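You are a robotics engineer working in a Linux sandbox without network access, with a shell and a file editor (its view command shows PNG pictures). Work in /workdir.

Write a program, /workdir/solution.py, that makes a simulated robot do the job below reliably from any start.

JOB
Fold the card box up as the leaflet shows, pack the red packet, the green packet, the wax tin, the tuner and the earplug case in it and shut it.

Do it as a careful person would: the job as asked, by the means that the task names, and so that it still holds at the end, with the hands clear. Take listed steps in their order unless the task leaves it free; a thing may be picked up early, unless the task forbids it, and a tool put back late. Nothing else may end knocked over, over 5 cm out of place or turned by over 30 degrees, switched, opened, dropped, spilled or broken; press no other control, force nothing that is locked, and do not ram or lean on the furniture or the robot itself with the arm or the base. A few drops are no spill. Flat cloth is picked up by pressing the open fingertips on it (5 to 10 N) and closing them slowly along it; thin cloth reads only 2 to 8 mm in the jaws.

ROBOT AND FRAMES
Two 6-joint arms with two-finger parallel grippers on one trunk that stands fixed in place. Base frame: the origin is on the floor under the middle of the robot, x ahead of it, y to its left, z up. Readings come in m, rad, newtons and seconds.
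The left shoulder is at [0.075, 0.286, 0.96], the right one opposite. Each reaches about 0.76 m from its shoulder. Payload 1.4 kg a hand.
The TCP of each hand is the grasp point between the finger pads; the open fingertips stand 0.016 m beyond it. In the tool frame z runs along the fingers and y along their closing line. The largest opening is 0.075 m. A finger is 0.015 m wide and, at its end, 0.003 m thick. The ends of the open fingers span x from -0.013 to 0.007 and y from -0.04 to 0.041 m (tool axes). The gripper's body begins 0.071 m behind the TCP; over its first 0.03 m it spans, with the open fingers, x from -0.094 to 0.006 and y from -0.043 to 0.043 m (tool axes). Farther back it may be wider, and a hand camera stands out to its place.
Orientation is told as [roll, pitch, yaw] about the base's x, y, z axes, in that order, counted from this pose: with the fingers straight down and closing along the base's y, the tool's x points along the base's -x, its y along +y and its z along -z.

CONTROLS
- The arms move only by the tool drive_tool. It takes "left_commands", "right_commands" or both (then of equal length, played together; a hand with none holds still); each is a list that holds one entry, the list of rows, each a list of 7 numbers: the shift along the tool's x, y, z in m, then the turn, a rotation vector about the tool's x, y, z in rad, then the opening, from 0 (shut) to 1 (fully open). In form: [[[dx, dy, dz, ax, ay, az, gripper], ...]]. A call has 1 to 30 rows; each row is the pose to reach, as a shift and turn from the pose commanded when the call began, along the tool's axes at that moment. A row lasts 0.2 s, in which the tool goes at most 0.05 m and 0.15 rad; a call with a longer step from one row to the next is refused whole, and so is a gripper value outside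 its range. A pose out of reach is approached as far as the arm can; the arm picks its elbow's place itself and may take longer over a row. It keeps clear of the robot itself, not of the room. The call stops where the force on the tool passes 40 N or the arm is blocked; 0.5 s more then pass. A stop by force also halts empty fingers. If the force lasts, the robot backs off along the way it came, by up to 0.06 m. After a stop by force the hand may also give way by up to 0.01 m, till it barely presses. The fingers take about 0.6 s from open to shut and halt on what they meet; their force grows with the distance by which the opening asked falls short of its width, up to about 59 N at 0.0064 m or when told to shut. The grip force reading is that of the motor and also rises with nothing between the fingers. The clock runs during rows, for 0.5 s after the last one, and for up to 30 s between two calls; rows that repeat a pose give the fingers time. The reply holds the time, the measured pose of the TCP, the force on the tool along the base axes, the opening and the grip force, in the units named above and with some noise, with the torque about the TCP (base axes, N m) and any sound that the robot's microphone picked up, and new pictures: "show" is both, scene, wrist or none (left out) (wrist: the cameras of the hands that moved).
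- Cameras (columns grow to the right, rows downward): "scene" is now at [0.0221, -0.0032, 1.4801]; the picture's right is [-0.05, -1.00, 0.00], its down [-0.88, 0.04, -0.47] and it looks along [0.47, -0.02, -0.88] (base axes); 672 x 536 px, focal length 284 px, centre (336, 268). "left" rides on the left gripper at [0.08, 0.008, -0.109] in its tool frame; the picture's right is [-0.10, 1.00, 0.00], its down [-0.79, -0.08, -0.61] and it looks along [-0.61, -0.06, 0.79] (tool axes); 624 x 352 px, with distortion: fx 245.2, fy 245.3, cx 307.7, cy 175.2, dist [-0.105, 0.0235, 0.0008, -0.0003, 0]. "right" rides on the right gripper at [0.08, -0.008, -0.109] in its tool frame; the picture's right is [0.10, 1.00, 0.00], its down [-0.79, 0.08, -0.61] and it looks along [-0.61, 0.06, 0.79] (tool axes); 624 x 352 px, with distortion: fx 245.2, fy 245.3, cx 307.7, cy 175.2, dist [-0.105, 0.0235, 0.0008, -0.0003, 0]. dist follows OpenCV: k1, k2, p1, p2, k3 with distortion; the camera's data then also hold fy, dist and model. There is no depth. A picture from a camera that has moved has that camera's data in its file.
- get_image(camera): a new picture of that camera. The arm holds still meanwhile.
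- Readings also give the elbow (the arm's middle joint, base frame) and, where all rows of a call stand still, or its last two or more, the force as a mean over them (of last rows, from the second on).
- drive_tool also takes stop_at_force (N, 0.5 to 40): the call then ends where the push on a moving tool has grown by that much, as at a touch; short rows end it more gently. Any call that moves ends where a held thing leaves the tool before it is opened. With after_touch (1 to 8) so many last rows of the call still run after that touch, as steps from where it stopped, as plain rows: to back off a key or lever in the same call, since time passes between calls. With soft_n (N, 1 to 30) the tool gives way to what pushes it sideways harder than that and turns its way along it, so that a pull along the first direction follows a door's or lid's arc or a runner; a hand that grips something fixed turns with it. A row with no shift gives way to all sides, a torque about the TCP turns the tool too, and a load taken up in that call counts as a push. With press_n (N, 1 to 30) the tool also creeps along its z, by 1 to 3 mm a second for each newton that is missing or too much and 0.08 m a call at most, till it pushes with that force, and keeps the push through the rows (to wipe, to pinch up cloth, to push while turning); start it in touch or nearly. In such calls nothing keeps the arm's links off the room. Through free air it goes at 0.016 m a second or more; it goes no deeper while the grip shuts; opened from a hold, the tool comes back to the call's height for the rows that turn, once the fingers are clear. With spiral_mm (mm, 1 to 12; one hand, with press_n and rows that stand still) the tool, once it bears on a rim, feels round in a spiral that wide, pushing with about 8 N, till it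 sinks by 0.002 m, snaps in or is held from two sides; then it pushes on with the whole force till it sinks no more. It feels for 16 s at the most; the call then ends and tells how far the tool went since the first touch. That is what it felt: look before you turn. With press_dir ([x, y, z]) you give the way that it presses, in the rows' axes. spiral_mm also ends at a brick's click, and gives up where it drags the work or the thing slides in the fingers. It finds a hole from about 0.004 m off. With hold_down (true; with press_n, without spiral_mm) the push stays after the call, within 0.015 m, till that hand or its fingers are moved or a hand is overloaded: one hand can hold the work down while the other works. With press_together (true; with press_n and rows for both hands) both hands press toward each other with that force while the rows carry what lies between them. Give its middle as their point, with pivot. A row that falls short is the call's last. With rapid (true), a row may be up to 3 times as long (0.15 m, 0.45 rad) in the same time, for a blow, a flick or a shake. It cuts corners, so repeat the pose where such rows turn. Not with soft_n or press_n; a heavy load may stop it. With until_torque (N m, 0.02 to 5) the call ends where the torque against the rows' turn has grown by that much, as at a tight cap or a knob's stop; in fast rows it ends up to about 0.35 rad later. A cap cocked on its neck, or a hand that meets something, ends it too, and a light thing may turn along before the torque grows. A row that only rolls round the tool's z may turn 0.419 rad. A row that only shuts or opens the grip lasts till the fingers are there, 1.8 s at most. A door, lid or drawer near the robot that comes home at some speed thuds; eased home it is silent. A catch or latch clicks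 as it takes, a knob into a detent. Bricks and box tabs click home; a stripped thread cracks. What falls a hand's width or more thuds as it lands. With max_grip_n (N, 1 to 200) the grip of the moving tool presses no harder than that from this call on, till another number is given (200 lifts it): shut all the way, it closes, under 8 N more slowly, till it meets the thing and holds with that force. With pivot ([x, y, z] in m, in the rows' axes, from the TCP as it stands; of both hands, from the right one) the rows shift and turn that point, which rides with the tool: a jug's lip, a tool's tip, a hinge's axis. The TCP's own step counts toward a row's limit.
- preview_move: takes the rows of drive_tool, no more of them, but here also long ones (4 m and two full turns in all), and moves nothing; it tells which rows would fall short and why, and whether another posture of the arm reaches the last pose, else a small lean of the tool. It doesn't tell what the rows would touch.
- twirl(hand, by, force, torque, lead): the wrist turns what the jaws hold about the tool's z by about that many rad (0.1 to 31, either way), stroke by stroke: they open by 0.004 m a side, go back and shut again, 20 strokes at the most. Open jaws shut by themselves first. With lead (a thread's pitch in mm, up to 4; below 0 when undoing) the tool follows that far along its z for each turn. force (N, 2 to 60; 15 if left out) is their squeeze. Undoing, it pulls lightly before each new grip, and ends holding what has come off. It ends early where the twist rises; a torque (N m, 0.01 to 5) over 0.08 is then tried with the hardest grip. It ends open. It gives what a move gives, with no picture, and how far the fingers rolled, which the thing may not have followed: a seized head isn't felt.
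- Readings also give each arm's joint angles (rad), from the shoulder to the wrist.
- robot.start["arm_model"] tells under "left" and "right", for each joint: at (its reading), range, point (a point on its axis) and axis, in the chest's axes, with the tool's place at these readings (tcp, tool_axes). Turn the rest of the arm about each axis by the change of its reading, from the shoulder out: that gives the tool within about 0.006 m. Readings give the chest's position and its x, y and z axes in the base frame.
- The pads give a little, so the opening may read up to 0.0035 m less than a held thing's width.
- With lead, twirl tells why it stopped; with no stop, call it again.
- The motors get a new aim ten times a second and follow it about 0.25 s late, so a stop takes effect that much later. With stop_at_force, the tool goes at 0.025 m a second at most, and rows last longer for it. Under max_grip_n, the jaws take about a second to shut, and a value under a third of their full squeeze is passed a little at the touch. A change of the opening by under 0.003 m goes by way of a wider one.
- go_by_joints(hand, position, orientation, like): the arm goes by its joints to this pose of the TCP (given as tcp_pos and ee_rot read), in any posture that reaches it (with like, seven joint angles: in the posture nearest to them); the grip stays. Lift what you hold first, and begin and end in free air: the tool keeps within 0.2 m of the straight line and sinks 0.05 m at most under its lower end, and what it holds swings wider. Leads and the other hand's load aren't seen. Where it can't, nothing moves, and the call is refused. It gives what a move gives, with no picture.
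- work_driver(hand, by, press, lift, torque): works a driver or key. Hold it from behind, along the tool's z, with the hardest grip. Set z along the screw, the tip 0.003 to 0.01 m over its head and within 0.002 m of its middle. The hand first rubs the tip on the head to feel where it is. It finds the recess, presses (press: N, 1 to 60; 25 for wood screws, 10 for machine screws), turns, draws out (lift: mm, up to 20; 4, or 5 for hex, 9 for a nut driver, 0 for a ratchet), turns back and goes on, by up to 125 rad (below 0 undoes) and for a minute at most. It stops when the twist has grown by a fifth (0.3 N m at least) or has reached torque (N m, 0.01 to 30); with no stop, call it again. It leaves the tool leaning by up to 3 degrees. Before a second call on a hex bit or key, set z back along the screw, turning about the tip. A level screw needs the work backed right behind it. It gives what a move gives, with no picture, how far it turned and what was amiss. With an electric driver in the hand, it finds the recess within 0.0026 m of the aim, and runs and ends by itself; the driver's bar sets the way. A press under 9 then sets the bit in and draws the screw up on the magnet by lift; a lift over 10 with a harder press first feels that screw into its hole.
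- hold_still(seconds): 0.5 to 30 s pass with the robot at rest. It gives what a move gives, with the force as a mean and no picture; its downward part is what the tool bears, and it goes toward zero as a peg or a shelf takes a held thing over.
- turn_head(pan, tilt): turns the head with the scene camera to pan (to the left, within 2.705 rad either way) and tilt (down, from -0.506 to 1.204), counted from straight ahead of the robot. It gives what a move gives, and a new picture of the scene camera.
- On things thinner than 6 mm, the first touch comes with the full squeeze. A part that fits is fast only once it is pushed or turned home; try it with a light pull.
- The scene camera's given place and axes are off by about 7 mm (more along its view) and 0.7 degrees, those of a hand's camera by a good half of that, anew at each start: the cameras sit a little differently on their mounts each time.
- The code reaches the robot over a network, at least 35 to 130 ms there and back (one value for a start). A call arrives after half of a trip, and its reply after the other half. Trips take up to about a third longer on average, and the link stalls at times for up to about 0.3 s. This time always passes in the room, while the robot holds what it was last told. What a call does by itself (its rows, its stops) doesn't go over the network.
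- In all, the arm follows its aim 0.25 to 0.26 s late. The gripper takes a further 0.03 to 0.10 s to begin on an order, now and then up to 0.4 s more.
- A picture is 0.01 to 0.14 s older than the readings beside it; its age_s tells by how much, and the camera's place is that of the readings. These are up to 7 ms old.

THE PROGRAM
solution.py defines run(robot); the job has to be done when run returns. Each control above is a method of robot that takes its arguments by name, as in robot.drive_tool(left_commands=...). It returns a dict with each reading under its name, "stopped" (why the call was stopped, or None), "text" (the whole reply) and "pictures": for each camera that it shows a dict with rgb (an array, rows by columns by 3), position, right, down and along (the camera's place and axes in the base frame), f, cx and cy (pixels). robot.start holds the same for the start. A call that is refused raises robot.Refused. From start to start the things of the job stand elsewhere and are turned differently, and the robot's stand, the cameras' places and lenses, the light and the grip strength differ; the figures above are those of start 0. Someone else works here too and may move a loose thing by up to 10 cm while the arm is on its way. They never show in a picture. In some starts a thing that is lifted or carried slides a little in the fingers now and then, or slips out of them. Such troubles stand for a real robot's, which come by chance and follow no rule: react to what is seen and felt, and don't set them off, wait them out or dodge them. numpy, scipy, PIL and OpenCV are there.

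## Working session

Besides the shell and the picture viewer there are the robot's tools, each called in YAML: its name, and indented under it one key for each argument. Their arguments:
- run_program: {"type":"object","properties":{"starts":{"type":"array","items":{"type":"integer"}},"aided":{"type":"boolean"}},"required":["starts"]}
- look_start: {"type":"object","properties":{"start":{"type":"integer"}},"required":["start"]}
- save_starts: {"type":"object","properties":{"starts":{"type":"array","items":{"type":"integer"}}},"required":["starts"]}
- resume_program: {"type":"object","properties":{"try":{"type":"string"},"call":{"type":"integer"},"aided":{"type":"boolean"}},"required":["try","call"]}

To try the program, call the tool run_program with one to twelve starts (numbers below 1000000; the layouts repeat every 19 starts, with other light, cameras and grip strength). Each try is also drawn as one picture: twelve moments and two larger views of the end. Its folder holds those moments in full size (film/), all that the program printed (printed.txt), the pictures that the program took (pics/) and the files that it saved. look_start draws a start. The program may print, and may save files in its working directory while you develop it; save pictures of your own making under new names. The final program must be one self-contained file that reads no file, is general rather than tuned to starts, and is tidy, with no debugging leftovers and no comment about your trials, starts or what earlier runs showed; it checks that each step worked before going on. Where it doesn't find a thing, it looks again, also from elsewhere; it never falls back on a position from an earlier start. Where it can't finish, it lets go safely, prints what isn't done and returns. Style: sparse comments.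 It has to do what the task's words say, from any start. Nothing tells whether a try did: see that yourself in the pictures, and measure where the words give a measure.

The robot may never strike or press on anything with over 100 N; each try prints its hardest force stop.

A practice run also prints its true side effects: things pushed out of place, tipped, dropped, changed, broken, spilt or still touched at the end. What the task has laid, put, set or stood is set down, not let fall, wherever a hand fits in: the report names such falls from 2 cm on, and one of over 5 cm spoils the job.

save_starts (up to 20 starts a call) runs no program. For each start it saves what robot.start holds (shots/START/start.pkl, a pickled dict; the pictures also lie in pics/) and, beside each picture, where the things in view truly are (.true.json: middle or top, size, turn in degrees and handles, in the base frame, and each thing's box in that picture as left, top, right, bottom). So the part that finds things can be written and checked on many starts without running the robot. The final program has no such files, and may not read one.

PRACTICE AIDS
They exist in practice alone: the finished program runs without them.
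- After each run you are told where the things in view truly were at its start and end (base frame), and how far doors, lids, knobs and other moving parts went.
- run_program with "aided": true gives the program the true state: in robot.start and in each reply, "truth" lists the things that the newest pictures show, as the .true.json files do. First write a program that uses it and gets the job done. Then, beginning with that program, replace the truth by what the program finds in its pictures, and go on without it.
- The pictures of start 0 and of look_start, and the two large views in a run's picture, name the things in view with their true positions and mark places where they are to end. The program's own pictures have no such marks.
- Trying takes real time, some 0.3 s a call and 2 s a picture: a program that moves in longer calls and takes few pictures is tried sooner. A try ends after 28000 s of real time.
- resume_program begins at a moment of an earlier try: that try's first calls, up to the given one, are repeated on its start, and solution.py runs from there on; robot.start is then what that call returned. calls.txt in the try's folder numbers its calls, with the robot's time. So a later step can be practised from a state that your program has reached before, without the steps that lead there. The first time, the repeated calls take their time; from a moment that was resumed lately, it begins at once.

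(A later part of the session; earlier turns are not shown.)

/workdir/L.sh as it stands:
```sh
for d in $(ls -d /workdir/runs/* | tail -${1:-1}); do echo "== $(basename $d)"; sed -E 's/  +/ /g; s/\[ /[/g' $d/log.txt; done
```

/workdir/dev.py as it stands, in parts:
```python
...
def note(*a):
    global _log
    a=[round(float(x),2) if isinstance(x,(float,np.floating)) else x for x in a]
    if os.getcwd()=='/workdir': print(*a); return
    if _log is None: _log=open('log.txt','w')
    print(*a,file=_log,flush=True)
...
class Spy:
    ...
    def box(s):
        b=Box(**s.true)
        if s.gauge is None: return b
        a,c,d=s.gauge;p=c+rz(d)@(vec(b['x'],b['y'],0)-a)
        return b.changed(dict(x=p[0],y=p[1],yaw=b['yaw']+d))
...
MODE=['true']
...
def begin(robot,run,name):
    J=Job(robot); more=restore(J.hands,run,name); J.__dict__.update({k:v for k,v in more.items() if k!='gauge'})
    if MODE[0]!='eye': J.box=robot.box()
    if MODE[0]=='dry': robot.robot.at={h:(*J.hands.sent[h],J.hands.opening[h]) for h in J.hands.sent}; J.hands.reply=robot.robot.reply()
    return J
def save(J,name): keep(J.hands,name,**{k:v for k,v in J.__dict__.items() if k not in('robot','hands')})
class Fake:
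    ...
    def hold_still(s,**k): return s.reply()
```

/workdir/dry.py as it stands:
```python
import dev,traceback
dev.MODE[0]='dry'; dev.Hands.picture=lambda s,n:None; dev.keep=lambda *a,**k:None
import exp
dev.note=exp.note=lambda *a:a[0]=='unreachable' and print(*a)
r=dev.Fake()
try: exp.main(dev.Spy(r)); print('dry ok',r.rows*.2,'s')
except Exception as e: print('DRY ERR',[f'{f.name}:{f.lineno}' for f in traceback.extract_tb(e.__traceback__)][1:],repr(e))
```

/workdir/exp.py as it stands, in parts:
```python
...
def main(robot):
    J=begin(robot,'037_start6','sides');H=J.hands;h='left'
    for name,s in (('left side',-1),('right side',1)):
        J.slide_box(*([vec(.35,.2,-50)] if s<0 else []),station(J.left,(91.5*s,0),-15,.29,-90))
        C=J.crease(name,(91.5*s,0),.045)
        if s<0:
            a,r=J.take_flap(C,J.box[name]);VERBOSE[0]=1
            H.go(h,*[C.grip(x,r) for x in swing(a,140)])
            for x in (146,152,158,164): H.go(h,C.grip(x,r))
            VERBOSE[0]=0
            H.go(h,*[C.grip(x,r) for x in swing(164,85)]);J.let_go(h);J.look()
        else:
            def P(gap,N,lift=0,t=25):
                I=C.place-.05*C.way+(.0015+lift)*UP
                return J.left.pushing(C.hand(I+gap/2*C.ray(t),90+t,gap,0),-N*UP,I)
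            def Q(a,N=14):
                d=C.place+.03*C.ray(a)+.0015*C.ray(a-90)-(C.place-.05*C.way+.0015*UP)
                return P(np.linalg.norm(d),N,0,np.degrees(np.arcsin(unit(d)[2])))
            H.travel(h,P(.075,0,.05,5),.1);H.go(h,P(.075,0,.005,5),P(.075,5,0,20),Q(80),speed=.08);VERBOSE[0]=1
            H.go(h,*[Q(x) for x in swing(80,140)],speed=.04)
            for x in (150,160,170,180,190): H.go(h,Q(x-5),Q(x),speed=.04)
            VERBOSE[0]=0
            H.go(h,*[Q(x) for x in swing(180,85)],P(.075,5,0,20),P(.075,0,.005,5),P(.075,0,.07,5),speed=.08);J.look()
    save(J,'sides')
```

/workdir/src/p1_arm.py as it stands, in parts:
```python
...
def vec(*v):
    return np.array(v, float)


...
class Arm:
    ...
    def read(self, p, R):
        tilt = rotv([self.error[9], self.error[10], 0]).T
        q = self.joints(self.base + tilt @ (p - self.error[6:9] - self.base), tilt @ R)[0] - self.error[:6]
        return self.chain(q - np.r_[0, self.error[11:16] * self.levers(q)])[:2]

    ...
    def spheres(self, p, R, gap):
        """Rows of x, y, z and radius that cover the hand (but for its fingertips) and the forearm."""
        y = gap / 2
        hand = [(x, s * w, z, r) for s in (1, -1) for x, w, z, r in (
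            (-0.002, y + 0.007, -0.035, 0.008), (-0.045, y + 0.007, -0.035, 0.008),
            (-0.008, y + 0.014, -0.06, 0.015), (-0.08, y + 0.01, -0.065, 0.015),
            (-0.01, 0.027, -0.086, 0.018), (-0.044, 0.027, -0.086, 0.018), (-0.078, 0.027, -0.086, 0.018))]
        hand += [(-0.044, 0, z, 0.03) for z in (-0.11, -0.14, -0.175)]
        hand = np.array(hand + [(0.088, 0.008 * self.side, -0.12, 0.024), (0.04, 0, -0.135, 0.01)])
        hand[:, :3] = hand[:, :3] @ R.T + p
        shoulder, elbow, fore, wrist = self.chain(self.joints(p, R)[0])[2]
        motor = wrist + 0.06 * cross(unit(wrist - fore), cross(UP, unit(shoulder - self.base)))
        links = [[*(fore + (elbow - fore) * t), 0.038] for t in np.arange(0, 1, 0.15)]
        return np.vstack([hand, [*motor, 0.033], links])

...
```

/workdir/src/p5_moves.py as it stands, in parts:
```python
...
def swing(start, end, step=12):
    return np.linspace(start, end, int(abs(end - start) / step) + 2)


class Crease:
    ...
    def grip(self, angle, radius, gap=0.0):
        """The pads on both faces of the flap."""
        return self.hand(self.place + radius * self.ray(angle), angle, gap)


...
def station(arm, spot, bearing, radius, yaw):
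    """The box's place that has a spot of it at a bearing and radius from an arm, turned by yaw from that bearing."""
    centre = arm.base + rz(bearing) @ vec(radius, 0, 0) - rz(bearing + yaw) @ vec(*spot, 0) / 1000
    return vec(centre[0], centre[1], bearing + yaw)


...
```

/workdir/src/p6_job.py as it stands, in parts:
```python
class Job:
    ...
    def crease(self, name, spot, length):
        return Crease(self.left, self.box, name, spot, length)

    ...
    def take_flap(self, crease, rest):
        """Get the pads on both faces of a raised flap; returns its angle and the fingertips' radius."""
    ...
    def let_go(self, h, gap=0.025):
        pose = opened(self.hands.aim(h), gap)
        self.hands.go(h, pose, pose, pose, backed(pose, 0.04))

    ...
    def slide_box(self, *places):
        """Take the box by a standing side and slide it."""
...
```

```bash
cd /workdir; python3 - <<'EOF'
s=open('exp.py').read()
s=s.replace("        J.slide_box(*([vec(.35,.2,-50)] if s<0 else []),station(J.left,(91.5*s,0),-15,.29,-90))\n","").replace("if s<0:","if 0:")
open('exp.py','w').write(s)
s=open('src/p1_arm.py').read()
s=s.replace("motor = wrist + 0.06 *","motor = wrist + 0.07 *").replace("[*motor, 0.033]","[*motor, 0.038], [*wrist, 0.038]")
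open('src/p1_arm.py','w').write(s)
EOF
python3 dry.py
```

```text
dry ok 24.0 s
```

resume_program:
  try: "037_start6"
  call: 92
  aided: true

```text
start 6: the program ran to its end; ended at 234 s after 18 calls; force stops 1, the hardest at 53 N; side effects: none; picture: runs/043_start6/film.png
truly, at the start (base frame, m): card box middle [0.347, 0.179, 0.721], turned -74.0 degrees; red packet middle [0.553, -0.138, 0.734], turned -120.0 degrees; card box inside top [0.349, 0.179, 0.723], turned -74.0 degrees; green packet middle [0.509, -0.216, 0.734], turned -120.0 degrees; wax tin middle [0.494, -0.102, 0.734], turned -120.0 degrees; tuner middle [0.449, -0.18, 0.734], turned -120.0 degrees; earplug case middle [0.412, -0.108, 0.734], turned -120.0 degrees; card box right side middle [0.379, 0.069, 0.721], turned to 0.0 degrees (shut 90.0, open 0.0); card box back wall middle [0.438, 0.205, 0.721], turned to -0.0 degrees (shut 90.0, open 0.0); card box right back ear middle [0.469, 0.095, 0.721], turned to 0.0 degrees (shut 90.0, open 0.0); card box front wall middle [0.257, 0.152, 0.721], turned to -0.0 degrees (shut 90.0, open 0.0); card box right front ear middle [0.286, 0.042, 0.721], turned to -0.0 degrees (shut 90.0, open 0.0); card box wall top middle [0.232, 0.145, 0.721], turned to -0.0 degrees (shut 90.0, open 0.0); card box left side middle [0.316, 0.288, 0.721], turned to 0.0 degrees (shut 90.0, open 0.0); card box inner wall middle [0.207, 0.138, 0.721], turned to 0.0 degrees (shut 90.0, open 0.0); card box lid middle [0.523, 0.229, 0.721], turned to 0.0 degrees (shut 90.0, open 0.0)
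truly, at the end (base frame, m): card box middle [0.342, 0.28, 0.721], turned 0.0 degrees; red packet middle [0.553, -0.138, 0.734], turned -120.0 degrees; card box inside top [0.342, 0.282, 0.723], turned 0.0 degrees; green packet middle [0.509, -0.216, 0.734], turned -120.0 degrees; wax tin middle [0.494, -0.102, 0.734], turned -120.0 degrees; tuner middle [0.449, -0.18, 0.734], turned -120.0 degrees; earplug case middle [0.412, -0.108, 0.734], turned -120.0 degrees; card box right side middle [0.437, 0.279, 0.744], turned to 81.0 degrees (shut 90.0, open 0.0); card box right back ear middle [0.438, 0.373, 0.744], turned to -1.3 degrees (shut 90.0, open 0.0); card box right front ear middle [0.437, 0.183, 0.744], turned to -1.2 degrees (shut 90.0, open 0.0); card box back wall middle [0.343, 0.374, 0.721], turned to 0.0 degrees (shut 90.0, open 0.0); card box front wall middle [0.342, 0.186, 0.722], turned to 0.1 degrees (shut 90.0, open 0.0); card box wall top middle [0.341, 0.16, 0.722], turned to -0.0 degrees (shut 90.0, open 0.0); card box inner wall middle [0.341, 0.134, 0.722], turned to -0.0 degrees (shut 90.0, open 0.0); card box left side middle [0.246, 0.28, 0.744], turned to 76.9 degrees (shut 90.0, open 0.0); card box right lid wing middle [0.447, 0.465, 0.722], turned to 1.1 degrees (shut 90.0, open 0.0)
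truly, parts that move: card box right side turns from 90 (shut) to 0 (open) degrees: 0 at the start, 0 to 136.4 on the way, 81 at the end; card box back wall turns from 90 (shut) to 0 (open) degrees: -0 at the start, -0 to 0.1 on the way, 0 at the end; card box right back ear turns from 90 (shut) to 0 (open) degrees: 0 at the start, -3.6 to 0 on the way, -1.3 at the end; card box front wall turns from 90 (shut) to 0 (open) degrees: -0 at the start, -0 to 0.5 on the way, 0.1 at the end; card box right front ear turns from 90 (shut) to 0 (open) degrees: -0 at the start, -3.6 to -0 on the way, -1.2 at the end; card box wall top turns from 90 (shut) to 0 (open) degrees: -0 at the start, -0 to -0 on the way, -0 at the end; card box left side turns from 90 (shut) to 0 (open) degrees: 0 at the start, 0 to 135.2 on the way, 76.9 at the end; card box inner wall turns from 90 (shut) to 0 (open) degrees: 0 at the start, 0 to 0 on the way, -0 at the end
```

```bash
cd /workdir && sh L.sh
```

```text
== 043_start6
3 l(-60.4,2.8,12.2) e(-25,-6,31) F(-0,0,12) g33.0/0 x=357 y=281 rs=77 ls=128
4 l(-60.7,2.8,10.5) e(-25,-6,28) F(2,1,12) g29.1/0 ls=135
5 l(-65.1,3.1,9.1) e(-24,-6,24) F(2,0,11) g25.4/3 lbe=-2 lfe=-2
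6 l(-70.8,2.2,7.0) e(-17,-6,17) F(3,0,13) g22.6/3 
7 l(-81.5,1.0,4.3) e(-8,-5,14) F(-2,2,20) g20.7/6 ls=101
8 l(-85.2,0.1,3.6) e(0,0,0) F(-2,2,10) g24.4/0 ls=81 stopped in row 4 (left hand): the force on the tool passed its limit at 53 N (the readings
 > x=360 ls=77
12 l(54.0,2.3,11.5) e(59,2,38) F(-7,3,24) g34.3/0 x=363 rs=134
13 l(56.3,2.0,10.4) e(62,1,36) F(-4,3,16) g29.6/3 rs=136 rbe=-4 rfe=-4
14 l(63.6,2.7,8.2) e(65,0,32) F(2,1,11) g24.7/3 rs=135 rbe=-1 rfe=-2
15 l(69.0,2.9,5.5) e(59,-2,26) F(-0,-0,10) g22.4/2 
16 l(79.0,3.5,1.8) e(47,-3,23) F(0,2,12) g21.3/5 x=360 rs=99
17 l(82.5,3.4,-1.4) e(29,-4,27) F(-1,2,15) g20.0/0 rs=82
 > x=342 rs=81
KEEP sides 18
```

```bash
cd /workdir; cat > exp.py <<'EOF'
from dev import *
def main(robot):
    J=begin(robot,'037_start6','sides');H=J.hands;h='left'
    for name,s,tests in (('left side',-1,((85,1,0),(85,6,0),(60,6,0),(36,6,0),(36,6,0),(85,1,30))),('right side',1,((85,1,30),(85,1,30),(85,1,90),(85,0,30),(36,3,0),(36,3,0),(85,0,90)))):
        J.slide_box(*([vec(.35,.2,-50)] if s<0 else []),station(J.left,(91.5*s,0),5 if s<0 else -18,.3,-90))
        for low,n,T in tests:
            if n:
                C=J.crease(name,(91.5*s,0),.045);C.slant=15
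                a,r=J.take_flap(C,J.box[name])
                H.go(h,*[C.grip(x,r) for x in [*swing(a,140)]+[*swing(140,low),*swing(low,140)]*(n-1)],wait=1);m=robot.true[name]
            for _ in range(T//30): robot.hold_still(seconds=30)
            if n: H.go(h,*[C.grip(x,r) for x in swing(140,85)]);J.let_go(h)
            J.box=robot.box() if MODE[0]!='dry' else J.box;note(name,low,n,T,m,'->',robot.true[name])
    save(J,'sides')
EOF
python3 dry.py
```

```text
dry ok 267.40000000000003 s
```

resume_program:
  try: "037_start6"
  call: 92
  aided: true

```text
start 6: the program ran to its end; ended at 835 s after 109 calls; force stops 0; side effects: none; picture: runs/044_start6/film.png
truly, at the start (base frame, m): card box middle [0.347, 0.179, 0.721], turned -74.0 degrees; red packet middle [0.553, -0.138, 0.734], turned -120.0 degrees; card box inside top [0.349, 0.179, 0.723], turned -74.0 degrees; green packet middle [0.509, -0.216, 0.734], turned -120.0 degrees; wax tin middle [0.494, -0.102, 0.734], turned -120.0 degrees; tuner middle [0.449, -0.18, 0.734], turned -120.0 degrees; earplug case middle [0.412, -0.108, 0.734], turned -120.0 degrees; card box right side middle [0.379, 0.069, 0.721], turned to 0.0 degrees (shut 90.0, open 0.0); card box back wall middle [0.438, 0.205, 0.721], turned to -0.0 degrees (shut 90.0, open 0.0); card box right back ear middle [0.469, 0.095, 0.721], turned to 0.0 degrees (shut 90.0, open 0.0); card box front wall middle [0.257, 0.152, 0.721], turned to -0.0 degrees (shut 90.0, open 0.0); card box right front ear middle [0.286, 0.042, 0.721], turned to -0.0 degrees (shut 90.0, open 0.0); card box wall top middle [0.232, 0.145, 0.721], turned to -0.0 degrees (shut 90.0, open 0.0); card box left side middle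 [0.316, 0.288, 0.721], turned to 0.0 degrees (shut 90.0, open 0.0); card box inner wall middle [0.207, 0.138, 0.721], turned to 0.0 degrees (shut 90.0, open 0.0); card box lid middle [0.523, 0.229, 0.721], turned to 0.0 degrees (shut 90.0, open 0.0)
truly, at the end (base frame, m): card box middle [0.371, 0.263, 0.722], turned -107.0 degrees; red packet middle [0.553, -0.138, 0.734], turned -120.0 degrees; card box inside top [0.373, 0.263, 0.723], turned -107.0 degrees; green packet middle [0.509, -0.216, 0.734], turned -120.0 degrees; wax tin middle [0.494, -0.102, 0.734], turned -120.0 degrees; tuner middle [0.449, -0.18, 0.734], turned -120.0 degrees; earplug case middle [0.412, -0.108, 0.734], turned -120.0 degrees; card box right side middle [0.343, 0.172, 0.744], turned to 79.5 degrees (shut 90.0, open 0.0); card box right front ear middle [0.25, 0.2, 0.744], turned to -1.0 degrees (shut 90.0, open 0.0); card box right back ear middle [0.432, 0.144, 0.743], turned to -1.0 degrees (shut 90.0, open 0.0); card box front wall middle [0.281, 0.291, 0.722], turned to 0.1 degrees (shut 90.0, open 0.0); card box wall top middle [0.256, 0.299, 0.722], turned to 0.0 degrees (shut 90.0, open 0.0); card box back wall middle [0.461, 0.235, 0.722], turned to -0.0 degrees (shut 90.0, open 0.0); card box inner wall middle [0.232, 0.307, 0.722], turned to 0.0 degrees (shut 90.0, open 0.0); card box left side middle [0.4, 0.355, 0.744], turned to 78.7 degrees (shut 90.0, open 0.0); card box right lid wing middle [0.518, 0.109, 0.722], turned to 0.7 degrees (shut 90.0, open 0.0)
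truly, parts that move: card box right side turns from 90 (shut) to 0 (open) degrees: 0 at the start, 0 to 139.4 on the way, 79.5 at the end; card box back wall turns from 90 (shut) to 0 (open) degrees: -0 at the start, -0.4 to 0.6 on the way, -0 at the end; card box right back ear turns from 90 (shut) to 0 (open) degrees: 0 at the start, -6.9 to 0 on the way, -1 at the end; card box front wall turns from 90 (shut) to 0 (open) degrees: -0 at the start, -0 to 0.4 on the way, 0.1 at the end; card box right front ear turns from 90 (shut) to 0 (open) degrees: -0 at the start, -6.8 to -0 on the way, -1 at the end; card box wall top turns from 90 (shut) to 0 (open) degrees: -0 at the start, -0 to -0 on the way, 0 at the end; card box left side turns from 90 (shut) to 0 (open) degrees: 0 at the start, 0 to 139 on the way, 78.7 at the end; card box inner wall turns from 90 (shut) to 0 (open) degrees: 0 at the start, 0 to 0 on the way, 0 at the end
```

```bash
cd /workdir && sh L.sh | grep -v took
```

```text
== 044_start6
 > x=366 y=218 yaw=-83 rs=78 ls=77
left side 85 1 0 138.7 -> 78.5
left side 85 6 0 138.7 -> 80.0
left side 60 6 0 138.7 -> 80.5
left side 36 6 0 138.7 -> 78.8
left side 36 6 0 138.6 -> 78.8
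left side 85 1 30 138.7 -> 81.3
 > x=369 y=266 yaw=-107
right side 85 1 30 139.0 -> 81.8
right side 85 1 30 138.7 -> 81.8
right side 85 1 90 138.7 -> 81.8
right side 85 0 30 138.7 -> 81.8
right side 36 3 0 138.7 -> 79.8
right side 36 3 0 138.7 -> 79.5
right side 85 0 90 138.7 -> 79.5
KEEP sides 109
```

```bash
cd /workdir; ls; wc -l src/*.py dev.py dry.py exp.py
```

```text
L.sh
M.sh
__pycache__
cal.pkl
cal8a.pkl
cal8b.pkl
col.py
dev.py
dry.py
exp.py
exp_cal.py
fit.py
kin.py
lib.py
mont.py
old
pics
probe.pkl
probe2.pkl
runs
shots
solution.py
src
start0
t10.py
t11.py
t2.py
t3.py
t7.py
t8.py
t9.py
view
vis.py
  161 src/p1_arm.py
  125 src/p2_motion.py
  104 src/p3_box.py
  188 src/p4_vision.py
   85 src/p5_moves.py
  146 src/p6_job.py
   90 dev.py
    7 dry.py
   14 exp.py
  920 total
```

```bash
cd /workdir; cat src/p1_arm.py src/p2_motion.py src/p3_box.py
```

```text
"""Fold a card mailer box from its flat blank, pack five things in it and shut it."""
import cv2
import numpy as np
from scipy.ndimage import gaussian_filter1d
from scipy.optimize import least_squares
from scipy.spatial.transform import Rotation

TABLE = 0.72
FINGERTIP = 0.016
OPENING = 0.075
UP = np.array([0.0, 0.0, 1.0])
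DOWN = np.diag([-1.0, 1.0, -1.0])
LIMITS = np.array([[-2.583, 3.019], [-1.535, 2.059], [0.035, 3.054],
                   [-1.535, 1.535], [0.035, 3.106], [-2.059, 2.059]])
STIFFNESS = np.array([80.0, 80.0, 85.0, 12.0, 11.0, 11.0])


class Trouble(Exception):
    """A step did not work."""


def vec(*v):
    return np.array(v, float)


def unit(v):
    return v / np.linalg.norm(v, axis=-1, keepdims=True)


def rotv(v):
    return cv2.Rodrigues(np.asarray(v, float))[0]


def rotvec(R):
    return Rotation.from_matrix(R).as_rotvec()


def rx(deg):
    return rotv([np.radians(deg), 0, 0])


def ry(deg):
    return rotv([0, np.radians(deg), 0])


def rz(deg):
    return rotv([0, 0, np.radians(deg)])


def wrap(deg, period=360):
    return (deg + period / 2) % period - period / 2


def cross(a, b):
    return vec(a[1] * b[2] - a[2] * b[1], a[2] * b[0] - a[0] * b[2], a[0] * b[1] - a[1] * b[0])


class Arm:
    """Kinematics of one arm, and the difference between where it reads and where it is."""

    # joint offsets, base shift, base tilt, sag of the joints, camera shift, camera turn
    PRIOR = np.r_[[0] * 11, 0.01, 0.015, 0.05, 0.1, 0.1, [0] * 6]
    SPREAD = np.r_[[0.04] * 6, [0.02] * 3, [0.005] * 2, 0.008, 0.01, 0.03, 0.04, 0.1, [0.005] * 3, [0.007] * 3]

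    def __init__(self, name):
        self.name = name
        self.side = 1.0 if name == 'left' else -1.0
        self.base = vec(0.06, 0.3 * self.side, 0.96)
        self.error = self.PRIOR.copy()

    def bearing(self, p):
        return np.degrees(np.arctan2(p[1] - self.base[1], p[0] - self.base[0]))

    def joints(self, p, R):
        """Joint angles for a read pose, and their margin to the limits."""
        wrist = p - R @ [0.044, 0, 0.1663] - self.base
        az = np.arctan2(wrist[1], wrist[0])
        out, z = vec(np.cos(az), np.sin(az), 0), R[:, 2]
        lean = np.arcsin(max(-1, min(1, z[1] * out[0] - z[0] * out[1])))
        pitch = np.arctan2(z @ out, z[2]) % (2 * np.pi)
        u, v = wrist @ out - 0.02 - 0.074 * np.sin(pitch), wrist[2] - 0.074 * np.cos(pitch)
        c = (u * u + v * v - 0.264 ** 2 - 0.2523 ** 2) / (2 * 0.264 * 0.2523)
        bend = np.arccos(max(-1, min(1, c)))
        lift = np.arctan2(u, v) - np.arctan2(0.2523 * np.sin(bend), 0.264 + 0.2523 * np.cos(bend))
        x = np.cos(pitch) * out - np.sin(pitch) * UP
        roll = np.arctan2(cross(x, R[:, 0]) @ z, x @ R[:, 0])
        q = vec(-self.side * az, lift, bend + 0.2402, pitch - lift - bend - 0.2402,
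                np.pi / 2 + self.side * lean, -self.side * roll)
        return q, min((q - LIMITS[:, 0]).min(), (LIMITS[:, 1] - q).min(), (0.99 - c) * 2)

    def chain(self, q):
        """Tool pose and the places of shoulder, elbow and both wrist joints."""
        out = vec(np.cos(q[0]), -self.side * np.sin(q[0]), 0)

        def way(a):
            return np.sin(a) * out + np.cos(a) * UP
        shoulder = self.base + 0.02 * out
        elbow = shoulder + 0.264 * way(q[1])
        fore = elbow + 0.2523 * way(q[1] + q[2] - 0.2402)
        pitch, lean = q[1] + q[2] + q[3], self.side * (q[4] - np.pi / 2)
        wrist = fore + 0.074 * way(pitch)
        z = np.cos(lean) * way(pitch) + np.sin(lean) * cross(UP, out)
        x = rotv(-self.side * q[5] * z) @ way(pitch + np.pi / 2)
        R = np.array([x, cross(z, x), z]).T
        return wrist + R @ [0.044, 0, 0.1663], R, (shoulder, elbow, fore, wrist)

    def levers(self, q):
        """Lever of the hand's weight about each joint but the first."""
        _, R, (shoulder, elbow, fore, wrist) = self.chain(q)
        across = cross(UP, unit(shoulder - self.base))
        weight = wrist + R @ [0.015, 0, 0.06]
        axes = (across, across, across, self.side * cross(unit(wrist - fore), across), -self.side * R[:, 2])
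        return np.array([-cross(a, weight - at)[2] for a, at in zip(axes, (shoulder, elbow, fore, wrist, wrist))])

    def placed(self, q, levers, error):
        p, R, _ = self.chain(q + error[:6] + np.r_[0, error[11:16] * levers])
        tilt = rotv([error[9], error[10], 0])
        return self.base + tilt @ (p - self.base) + error[6:9], tilt @ R

    def real(self, p, R):
        q = self.joints(p, R)[0]
        return self.placed(q, self.levers(q), self.error)

    def read(self, p, R):
        tilt = rotv([self.error[9], self.error[10], 0]).T
        q = self.joints(self.base + tilt @ (p - self.error[6:9] - self.base), tilt @ R)[0] - self.error[:6]
        return self.chain(q - np.r_[0, self.error[11:16] * self.levers(q)])[:2]

    def margin(self, p, R):
        return min(self.joints(p - self.error[6:9], R)[1] + 0.02, self.joints(*self.read(p, R))[1])

    def pushing(self, pose, force, at, torque=np.zeros(3)):
        """The pose to command so that the soft arm stays at this one while it pushes with a force at a point."""
        q = self.joints(*pose[:2])[0]
        (p, R, _), give = self.chain(q), np.zeros(6)
        for j, step in enumerate(np.eye(6) * 1e-5):
            moved, turned, _ = self.chain(q + step)
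            spin = rotvec(turned @ R.T)
            give[j] = (force @ (moved - p + cross(spin, at - p)) + torque @ spin) / 1e-5 / STIFFNESS[j]
        return (*self.chain(q + give)[:2], pose[2])

    def spheres(self, p, R, gap):
        """Rows of x, y, z and radius that cover the hand (but for its fingertips) and the forearm."""
        y = gap / 2
        hand = [(x, s * w, z, r) for s in (1, -1) for x, w, z, r in (
            (-0.002, y + 0.007, -0.035, 0.008), (-0.045, y + 0.007, -0.035, 0.008),
            (-0.008, y + 0.014, -0.06, 0.015), (-0.08, y + 0.01, -0.065, 0.015),
            (-0.01, 0.027, -0.086, 0.018), (-0.044, 0.027, -0.086, 0.018), (-0.078, 0.027, -0.086, 0.018))]
        hand += [(-0.044, 0, z, 0.03) for z in (-0.11, -0.14, -0.175)]
        hand = np.array(hand + [(0.088, 0.008 * self.side, -0.12, 0.024), (0.04, 0, -0.135, 0.01)])
        hand[:, :3] = hand[:, :3] @ R.T + p
        shoulder, elbow, fore, wrist = self.chain(self.joints(p, R)[0])[2]
        motor = wrist + 0.07 * cross(unit(wrist - fore), cross(UP, unit(shoulder - self.base)))
        links = [[*(fore + (elbow - fore) * t), 0.038] for t in np.arange(0, 1, 0.15)]
        return np.vstack([hand, [*motor, 0.038], [*wrist, 0.038], links])

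    def room(self, p, R, gap=OPENING):
        """Clearance of the arm from the table and from the robot's stand."""
        x, _, z, r = self.spheres(p, R, gap).T
        stand = np.hypot(np.maximum(x - 0.168, 0), np.maximum(z - 0.865, 0)) - r
        return min(stand.min(), (z - r - TABLE).min())


class Hands:
    """Moves the hands to real poses; a pose is (TCP, tool axes, opening in m)."""

    def __init__(self, robot):
        self.robot = robot
        self.reply = robot.start
        self.arms = {h: Arm(h) for h in ('left', 'right')}
        self.sent = {h: self.reading(h) for h in self.arms}
        self.opening = {h: min(OPENING, self.gap(h)) for h in self.arms}

    def reading(self, h):
        return vec(*self.reply[h + '_tcp_pos']), Rotation.from_euler('xyz', self.reply[h + '_ee_rot']).as_matrix() @ DOWN

    def pose(self, h):
        return self.arms[h].real(*self.reading(h))

    def aim(self, h):
        return (*self.arms[h].real(*self.sent[h]), self.opening[h])

    def gap(self, h):
        return self.reply[h + '_finger_gap']

    def squeeze(self, h):
        return self.reply[h + '_gripper_force']

    def rows(self, paths, speed, turn):
        rows = {h: [] for h in paths}
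        last = {h: self.aim(h) for h in paths}
        for i in range(max(map(len, paths.values()))):
            goal = {h: path[min(i, len(path) - 1)] for h, path in paths.items()}
            spin = {h: rotvec(last[h][1].T @ goal[h][1]) for h in paths}
            time = max(max(np.linalg.norm(goal[h][0] - last[h][0]) / speed, np.linalg.norm(spin[h]) / turn) for h in paths)
            count = max(1, int(np.ceil(time / 0.2)))
            for h in paths:
                (p, R, gap), (q, _, to) = last[h], goal[h]
                rows[h] += [(p + (q - p) * t, R @ rotv(spin[h] * t), gap + (to - gap) * t)
                            for t in np.arange(1, count + 1) / count]
            last = goal
        return rows

    def move(self, paths, speed=0.2, turn=0.65, wait=0, **options):
        """Drive the hands through their lists of poses; tells why they stopped early, if they did."""
        rows = self.rows(paths, speed, turn)
        for h in rows:
            if min(self.arms[h].margin(p, R) for p, R, _ in rows[h]) < -0.01:
                note('unreachable', *[(i, len(rows[h]), p * 1e3, np.degrees(self.arms[h].joints(p, R)[0])) for i, (p, R, _) in enumerate(rows[h]) if self.arms[h].margin(p, R) < -0.01][:1])
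                raise Trouble(f'the {h} hand cannot reach')
            rows[h] = [(*self.arms[h].read(p, R), gap) for p, R, gap in rows[h] + rows[h][-1:] * wait]
        for i in range(0, len(rows[h]), 30):
            stopped = self.drive({h: part[i:i + 30] for h, part in rows.items()}, options)
            if stopped:
                return stopped
        return None

    def drive(self, rows, options):
        commands = {}
        for h, part in rows.items():
            p0, R0 = self.sent[h]
            commands[h + '_commands'] = [[np.r_[R0.T @ (p - p0), rotvec(R0.T @ R), np.clip(gap / OPENING, 0, 1)].tolist()
                                          for p, R, gap in part]]
        try:
            self.reply = self.robot.drive_tool(**commands, **options)
        except self.robot.Refused as refusal:
            raise Trouble(f'a move was refused: {refusal}')
        for h, part in rows.items():
            self.sent[h], self.opening[h] = part[-1][:2], part[-1][2]
        short = 'out of reach' in self.reply['text']
        if self.reply['stopped'] or short:
            self.sent.update({h: self.reading(h) for h in (rows if short else self.arms)})
        if short:
            raise Trouble('a move fell short')
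        return self.reply['stopped']

    def go(self, h, *poses, **options):
        return self.move({h: poses}, **options)

    def travel(self, h, pose, over=0.08):
        """Go to a pose through free air, turning as the joints allow and keeping the TCP over a height."""
        arm, ends = self.arms[h], []
        for p, R, gap in (self.aim(h), pose):
            rise = max(0, TABLE + over - p[2])
            while rise > 0 and arm.margin(p + rise * UP, R) < 0.02:
                rise -= 0.01
            ends.append((p + max(0, rise) * UP, R, gap))
        a, b = (arm.joints(*arm.read(p, R))[0] for p, R, _ in ends)
        path = []
        for t in np.linspace(0, 1, int(np.abs(b - a).max() / 0.25) + 2)[1:-1]:
            p, R = arm.real(*arm.chain(a + (b - a) * t)[:2])
            dip = max(0, min(end[0][2] for end in ends) - p[2])
            path.append((p + dip * UP if arm.margin(p + dip * UP, R) > 0 else p, R, pose[2]))
        self.go(h, ends[0], *path, ends[1], pose)

    def settle(self, h, pose, within=0.001):
        """Go to a pose and take out what the joints' friction leaves; returns the pose commanded."""
        p, R, gap = pose
        self.go(h, pose, speed=0.1)
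        for _ in range(4):
            at, axes = self.pose(h)
            if np.linalg.norm(pose[0] - at) < within:
                break
            p, R = p + 0.7 * (pose[0] - at), rotv(0.7 * rotvec(pose[1] @ axes.T)) @ R
            self.go(h, (p, R, gap))
        return p, R, gap

    def follow(self, h, poses, lead=np.zeros(6)):
        """Work through poses against a load, leading the soft joints by what they trail; returns that lead."""
        arm = self.arms[h]
        for p, R, gap in poses:
            q = arm.joints(p, R)[0]
            if self.go(h, (*arm.chain(q + lead)[:2], gap), speed=0.08):
                raise Trouble('the card resists too hard')
            lead = lead + 0.9 * (q - arm.joints(*self.pose(h))[0])
        return lead

    def rest(self, h):
        return vec(0.3, 0.47 * self.arms[h].side, 0.93), rz(20 * self.arms[h].side) @ DOWN, OPENING

    def park(self, h):
        self.travel(h, self.rest(h), 0.14)

    def picture(self, name):
        self.reply = {**self.reply, **self.robot.get_image(camera=name)}
        return View(self.reply['pictures'][name])


def mirrored(half):
    return half + [(-x, y) for x, y in half[::-1]]


def panel_table():
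    """Each panel of the blank: parent, a point on its crease, the way it lies from there, outline (mm)."""
    table = {
        'floor': (None, (0, 0), (0, 1), mirrored([(91.5, -71.5), (91.5, 71.5)])),
        'front': ('floor', (0, -71.5), (0, -1), mirrored([(89.5, -116.5), (89.5, -71.5)])),
        'top': ('front', (0, -116.5), (0, -1), mirrored([(89, -123.5), (89, -116.5)])),
        'inner': ('top', (0, -123.5), (0, -1), mirrored(
            [(33, -166), (36, -169), (65, -169), (68, -166), (86.5, -166), (89, -123.5)])),
        'back': ('floor', (0, 71.5), (0, 1), mirrored([(89.5, 71.5), (89.5, 116.5)])),
        'lid': ('back', (0, 116.5), (0, 1), mirrored([(86.5, 116.5), (86.5, 249.5)])),
        'flap': ('lid', (0, 249.5), (0, 1), mirrored([(83, 249.5), (69, 287)]))}
    for s, side in ((1, 'right'), (-1, 'left')):
        for name, parent, (x, y), (u, v), outline in (
                ('side', 'floor', (91.5, 0), (1, 0), [(91.5, -68.5), (136.5, -68.5), (136.5, 68.5), (91.5, 68.5)]),
                ('front ear', side + ' side', (115, -68.5), (0, -1),
                 [(94.5, -126.5), (125.5, -126.5), (135, -107), (135, -68.5), (94.5, -68.5)]),
                ('back ear', side + ' side', (115, 68.5), (0, 1),
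                 [(94.5, 68.5), (135, 68.5), (135, 101), (123.5, 120.7), (94.5, 120.7)]),
                ('wing', 'lid', (86.5, 190), (1, 0),
                 [(86.5, 121), (100, 129), (110, 140), (118, 152), (124.5, 167), (124.5, 229), (86.5, 242.7)])):
            table[f'{side} {name}'] = (parent, (s * x, y), (s * u, v), [(s * a, b) for a, b in outline[::s]])
    return {name: (parent, vec(*at, 0) / 1000, vec(*way, 0), np.array(outline) / 1000)
            for name, (parent, at, way, outline) in table.items()}


PANELS = panel_table()
CARD = 0.003


def edge_points(name, step=0.005):
    """Points on a panel's free edges and on its crease: place, outward way, whether on the crease."""
    parent, at, way, outline = PANELS[name]
    rows = []
    for a, b in zip(outline, np.roll(outline, -1, 0)):
        length, along = np.linalg.norm(b - a), unit(b - a)
        out = vec(along[1], -along[0], 0)
        if any(p == name and w @ out > 0.999 for p, _, w, _ in PANELS.values()):
            continue
        crease = parent is not None and way @ out < -0.999
        rows += [[*(a + along * s), 0, *out, crease] for s in np.arange(0.003, length - 0.002, step)]
    return np.array(rows).reshape(-1, 7)


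EDGES = {name: edge_points(name) for name in PANELS}


class Box:
    """Where the floor lies (x, y in m; yaw in degrees) and how far each crease is folded (degrees)."""

    def __init__(self, x, y, yaw, **folds):
        self.state = {'x': x, 'y': y, 'yaw': yaw, **dict.fromkeys(PANELS, 0.0), **folds}

    def __getitem__(self, key):
        return self.state[key]

    def changed(self, changes):
        return Box(**{**self.state, **changes})

    def frame(self, name='floor'):
        """Shift and turn that take a panel from the flat blank to where it is."""
        parent, at, way, _ = PANELS[name]
        if parent is None:
            return vec(self['x'], self['y'], TABLE + CARD / 2), rz(self['yaw'])
        p, R = self.frame(parent)
        fold = rotv(cross(way, UP) * np.radians(self[name]))
        return p + R @ (at - fold @ at), R @ fold

    def at(self, x, y, z):
        """A point given in mm from the floor's middle, z from the table."""
        return vec(self['x'], self['y'], TABLE) + rz(self['yaw']) @ vec(x, y, z) / 1000

    def edges(self, eye):
        """Edge points that can be seen from a place: point, outward way, way along, crease flag, panel."""
        frames = {name: self.frame(name) for name in PANELS}
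        parts = []
        for i, (name, (p, R)) in enumerate(frames.items()):
            e = EDGES[name]
            face = R[:, 2] * np.sign((eye - p) @ R[:, 2]) * CARD / 2
            out = e[:, 3:6] @ R.T
            parts.append(np.c_[e[:, :3] @ R.T + p + face, out, np.cross(R[:, 2], out), e[:, 6], np.full(len(e), i)])
        e = np.vstack(parts)
        e = e[self.depth(eye, e[:, :3]) > 1 - 0.004 / np.linalg.norm(e[:, :3] - eye, axis=1)]
        return e[:, :3], e[:, 3:6], e[:, 6:9], e[:, 9] > 0, e[:, 10].astype(int)

    def depth(self, eye, points):
        """How far along the rays from the eye to these points the card is met first."""
        nearest = np.full(len(points), np.inf)
        for name, (_, _, _, outline) in PANELS.items():
            p, R = self.frame(name)
            start, rays = (eye - p) @ R, (points - eye) @ R
            t = -start[2] / (rays[:, 2] + 1e-12)
            a = outline[None] - (start[:2] + t[:, None] * rays[:, :2])[:, None]
            b = np.roll(a, -1, 1)
            crossed = ((a[..., 1] > 0) != (b[..., 1] > 0)) & (
                (a[..., 0] * b[..., 1] - a[..., 1] * b[..., 0] > 0) == (b[..., 1] > 0))
            hit = (crossed.sum(1) % 2 == 1) & (t > 0)
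            nearest[hit] = np.minimum(nearest[hit], t[hit])
        return nearest
```

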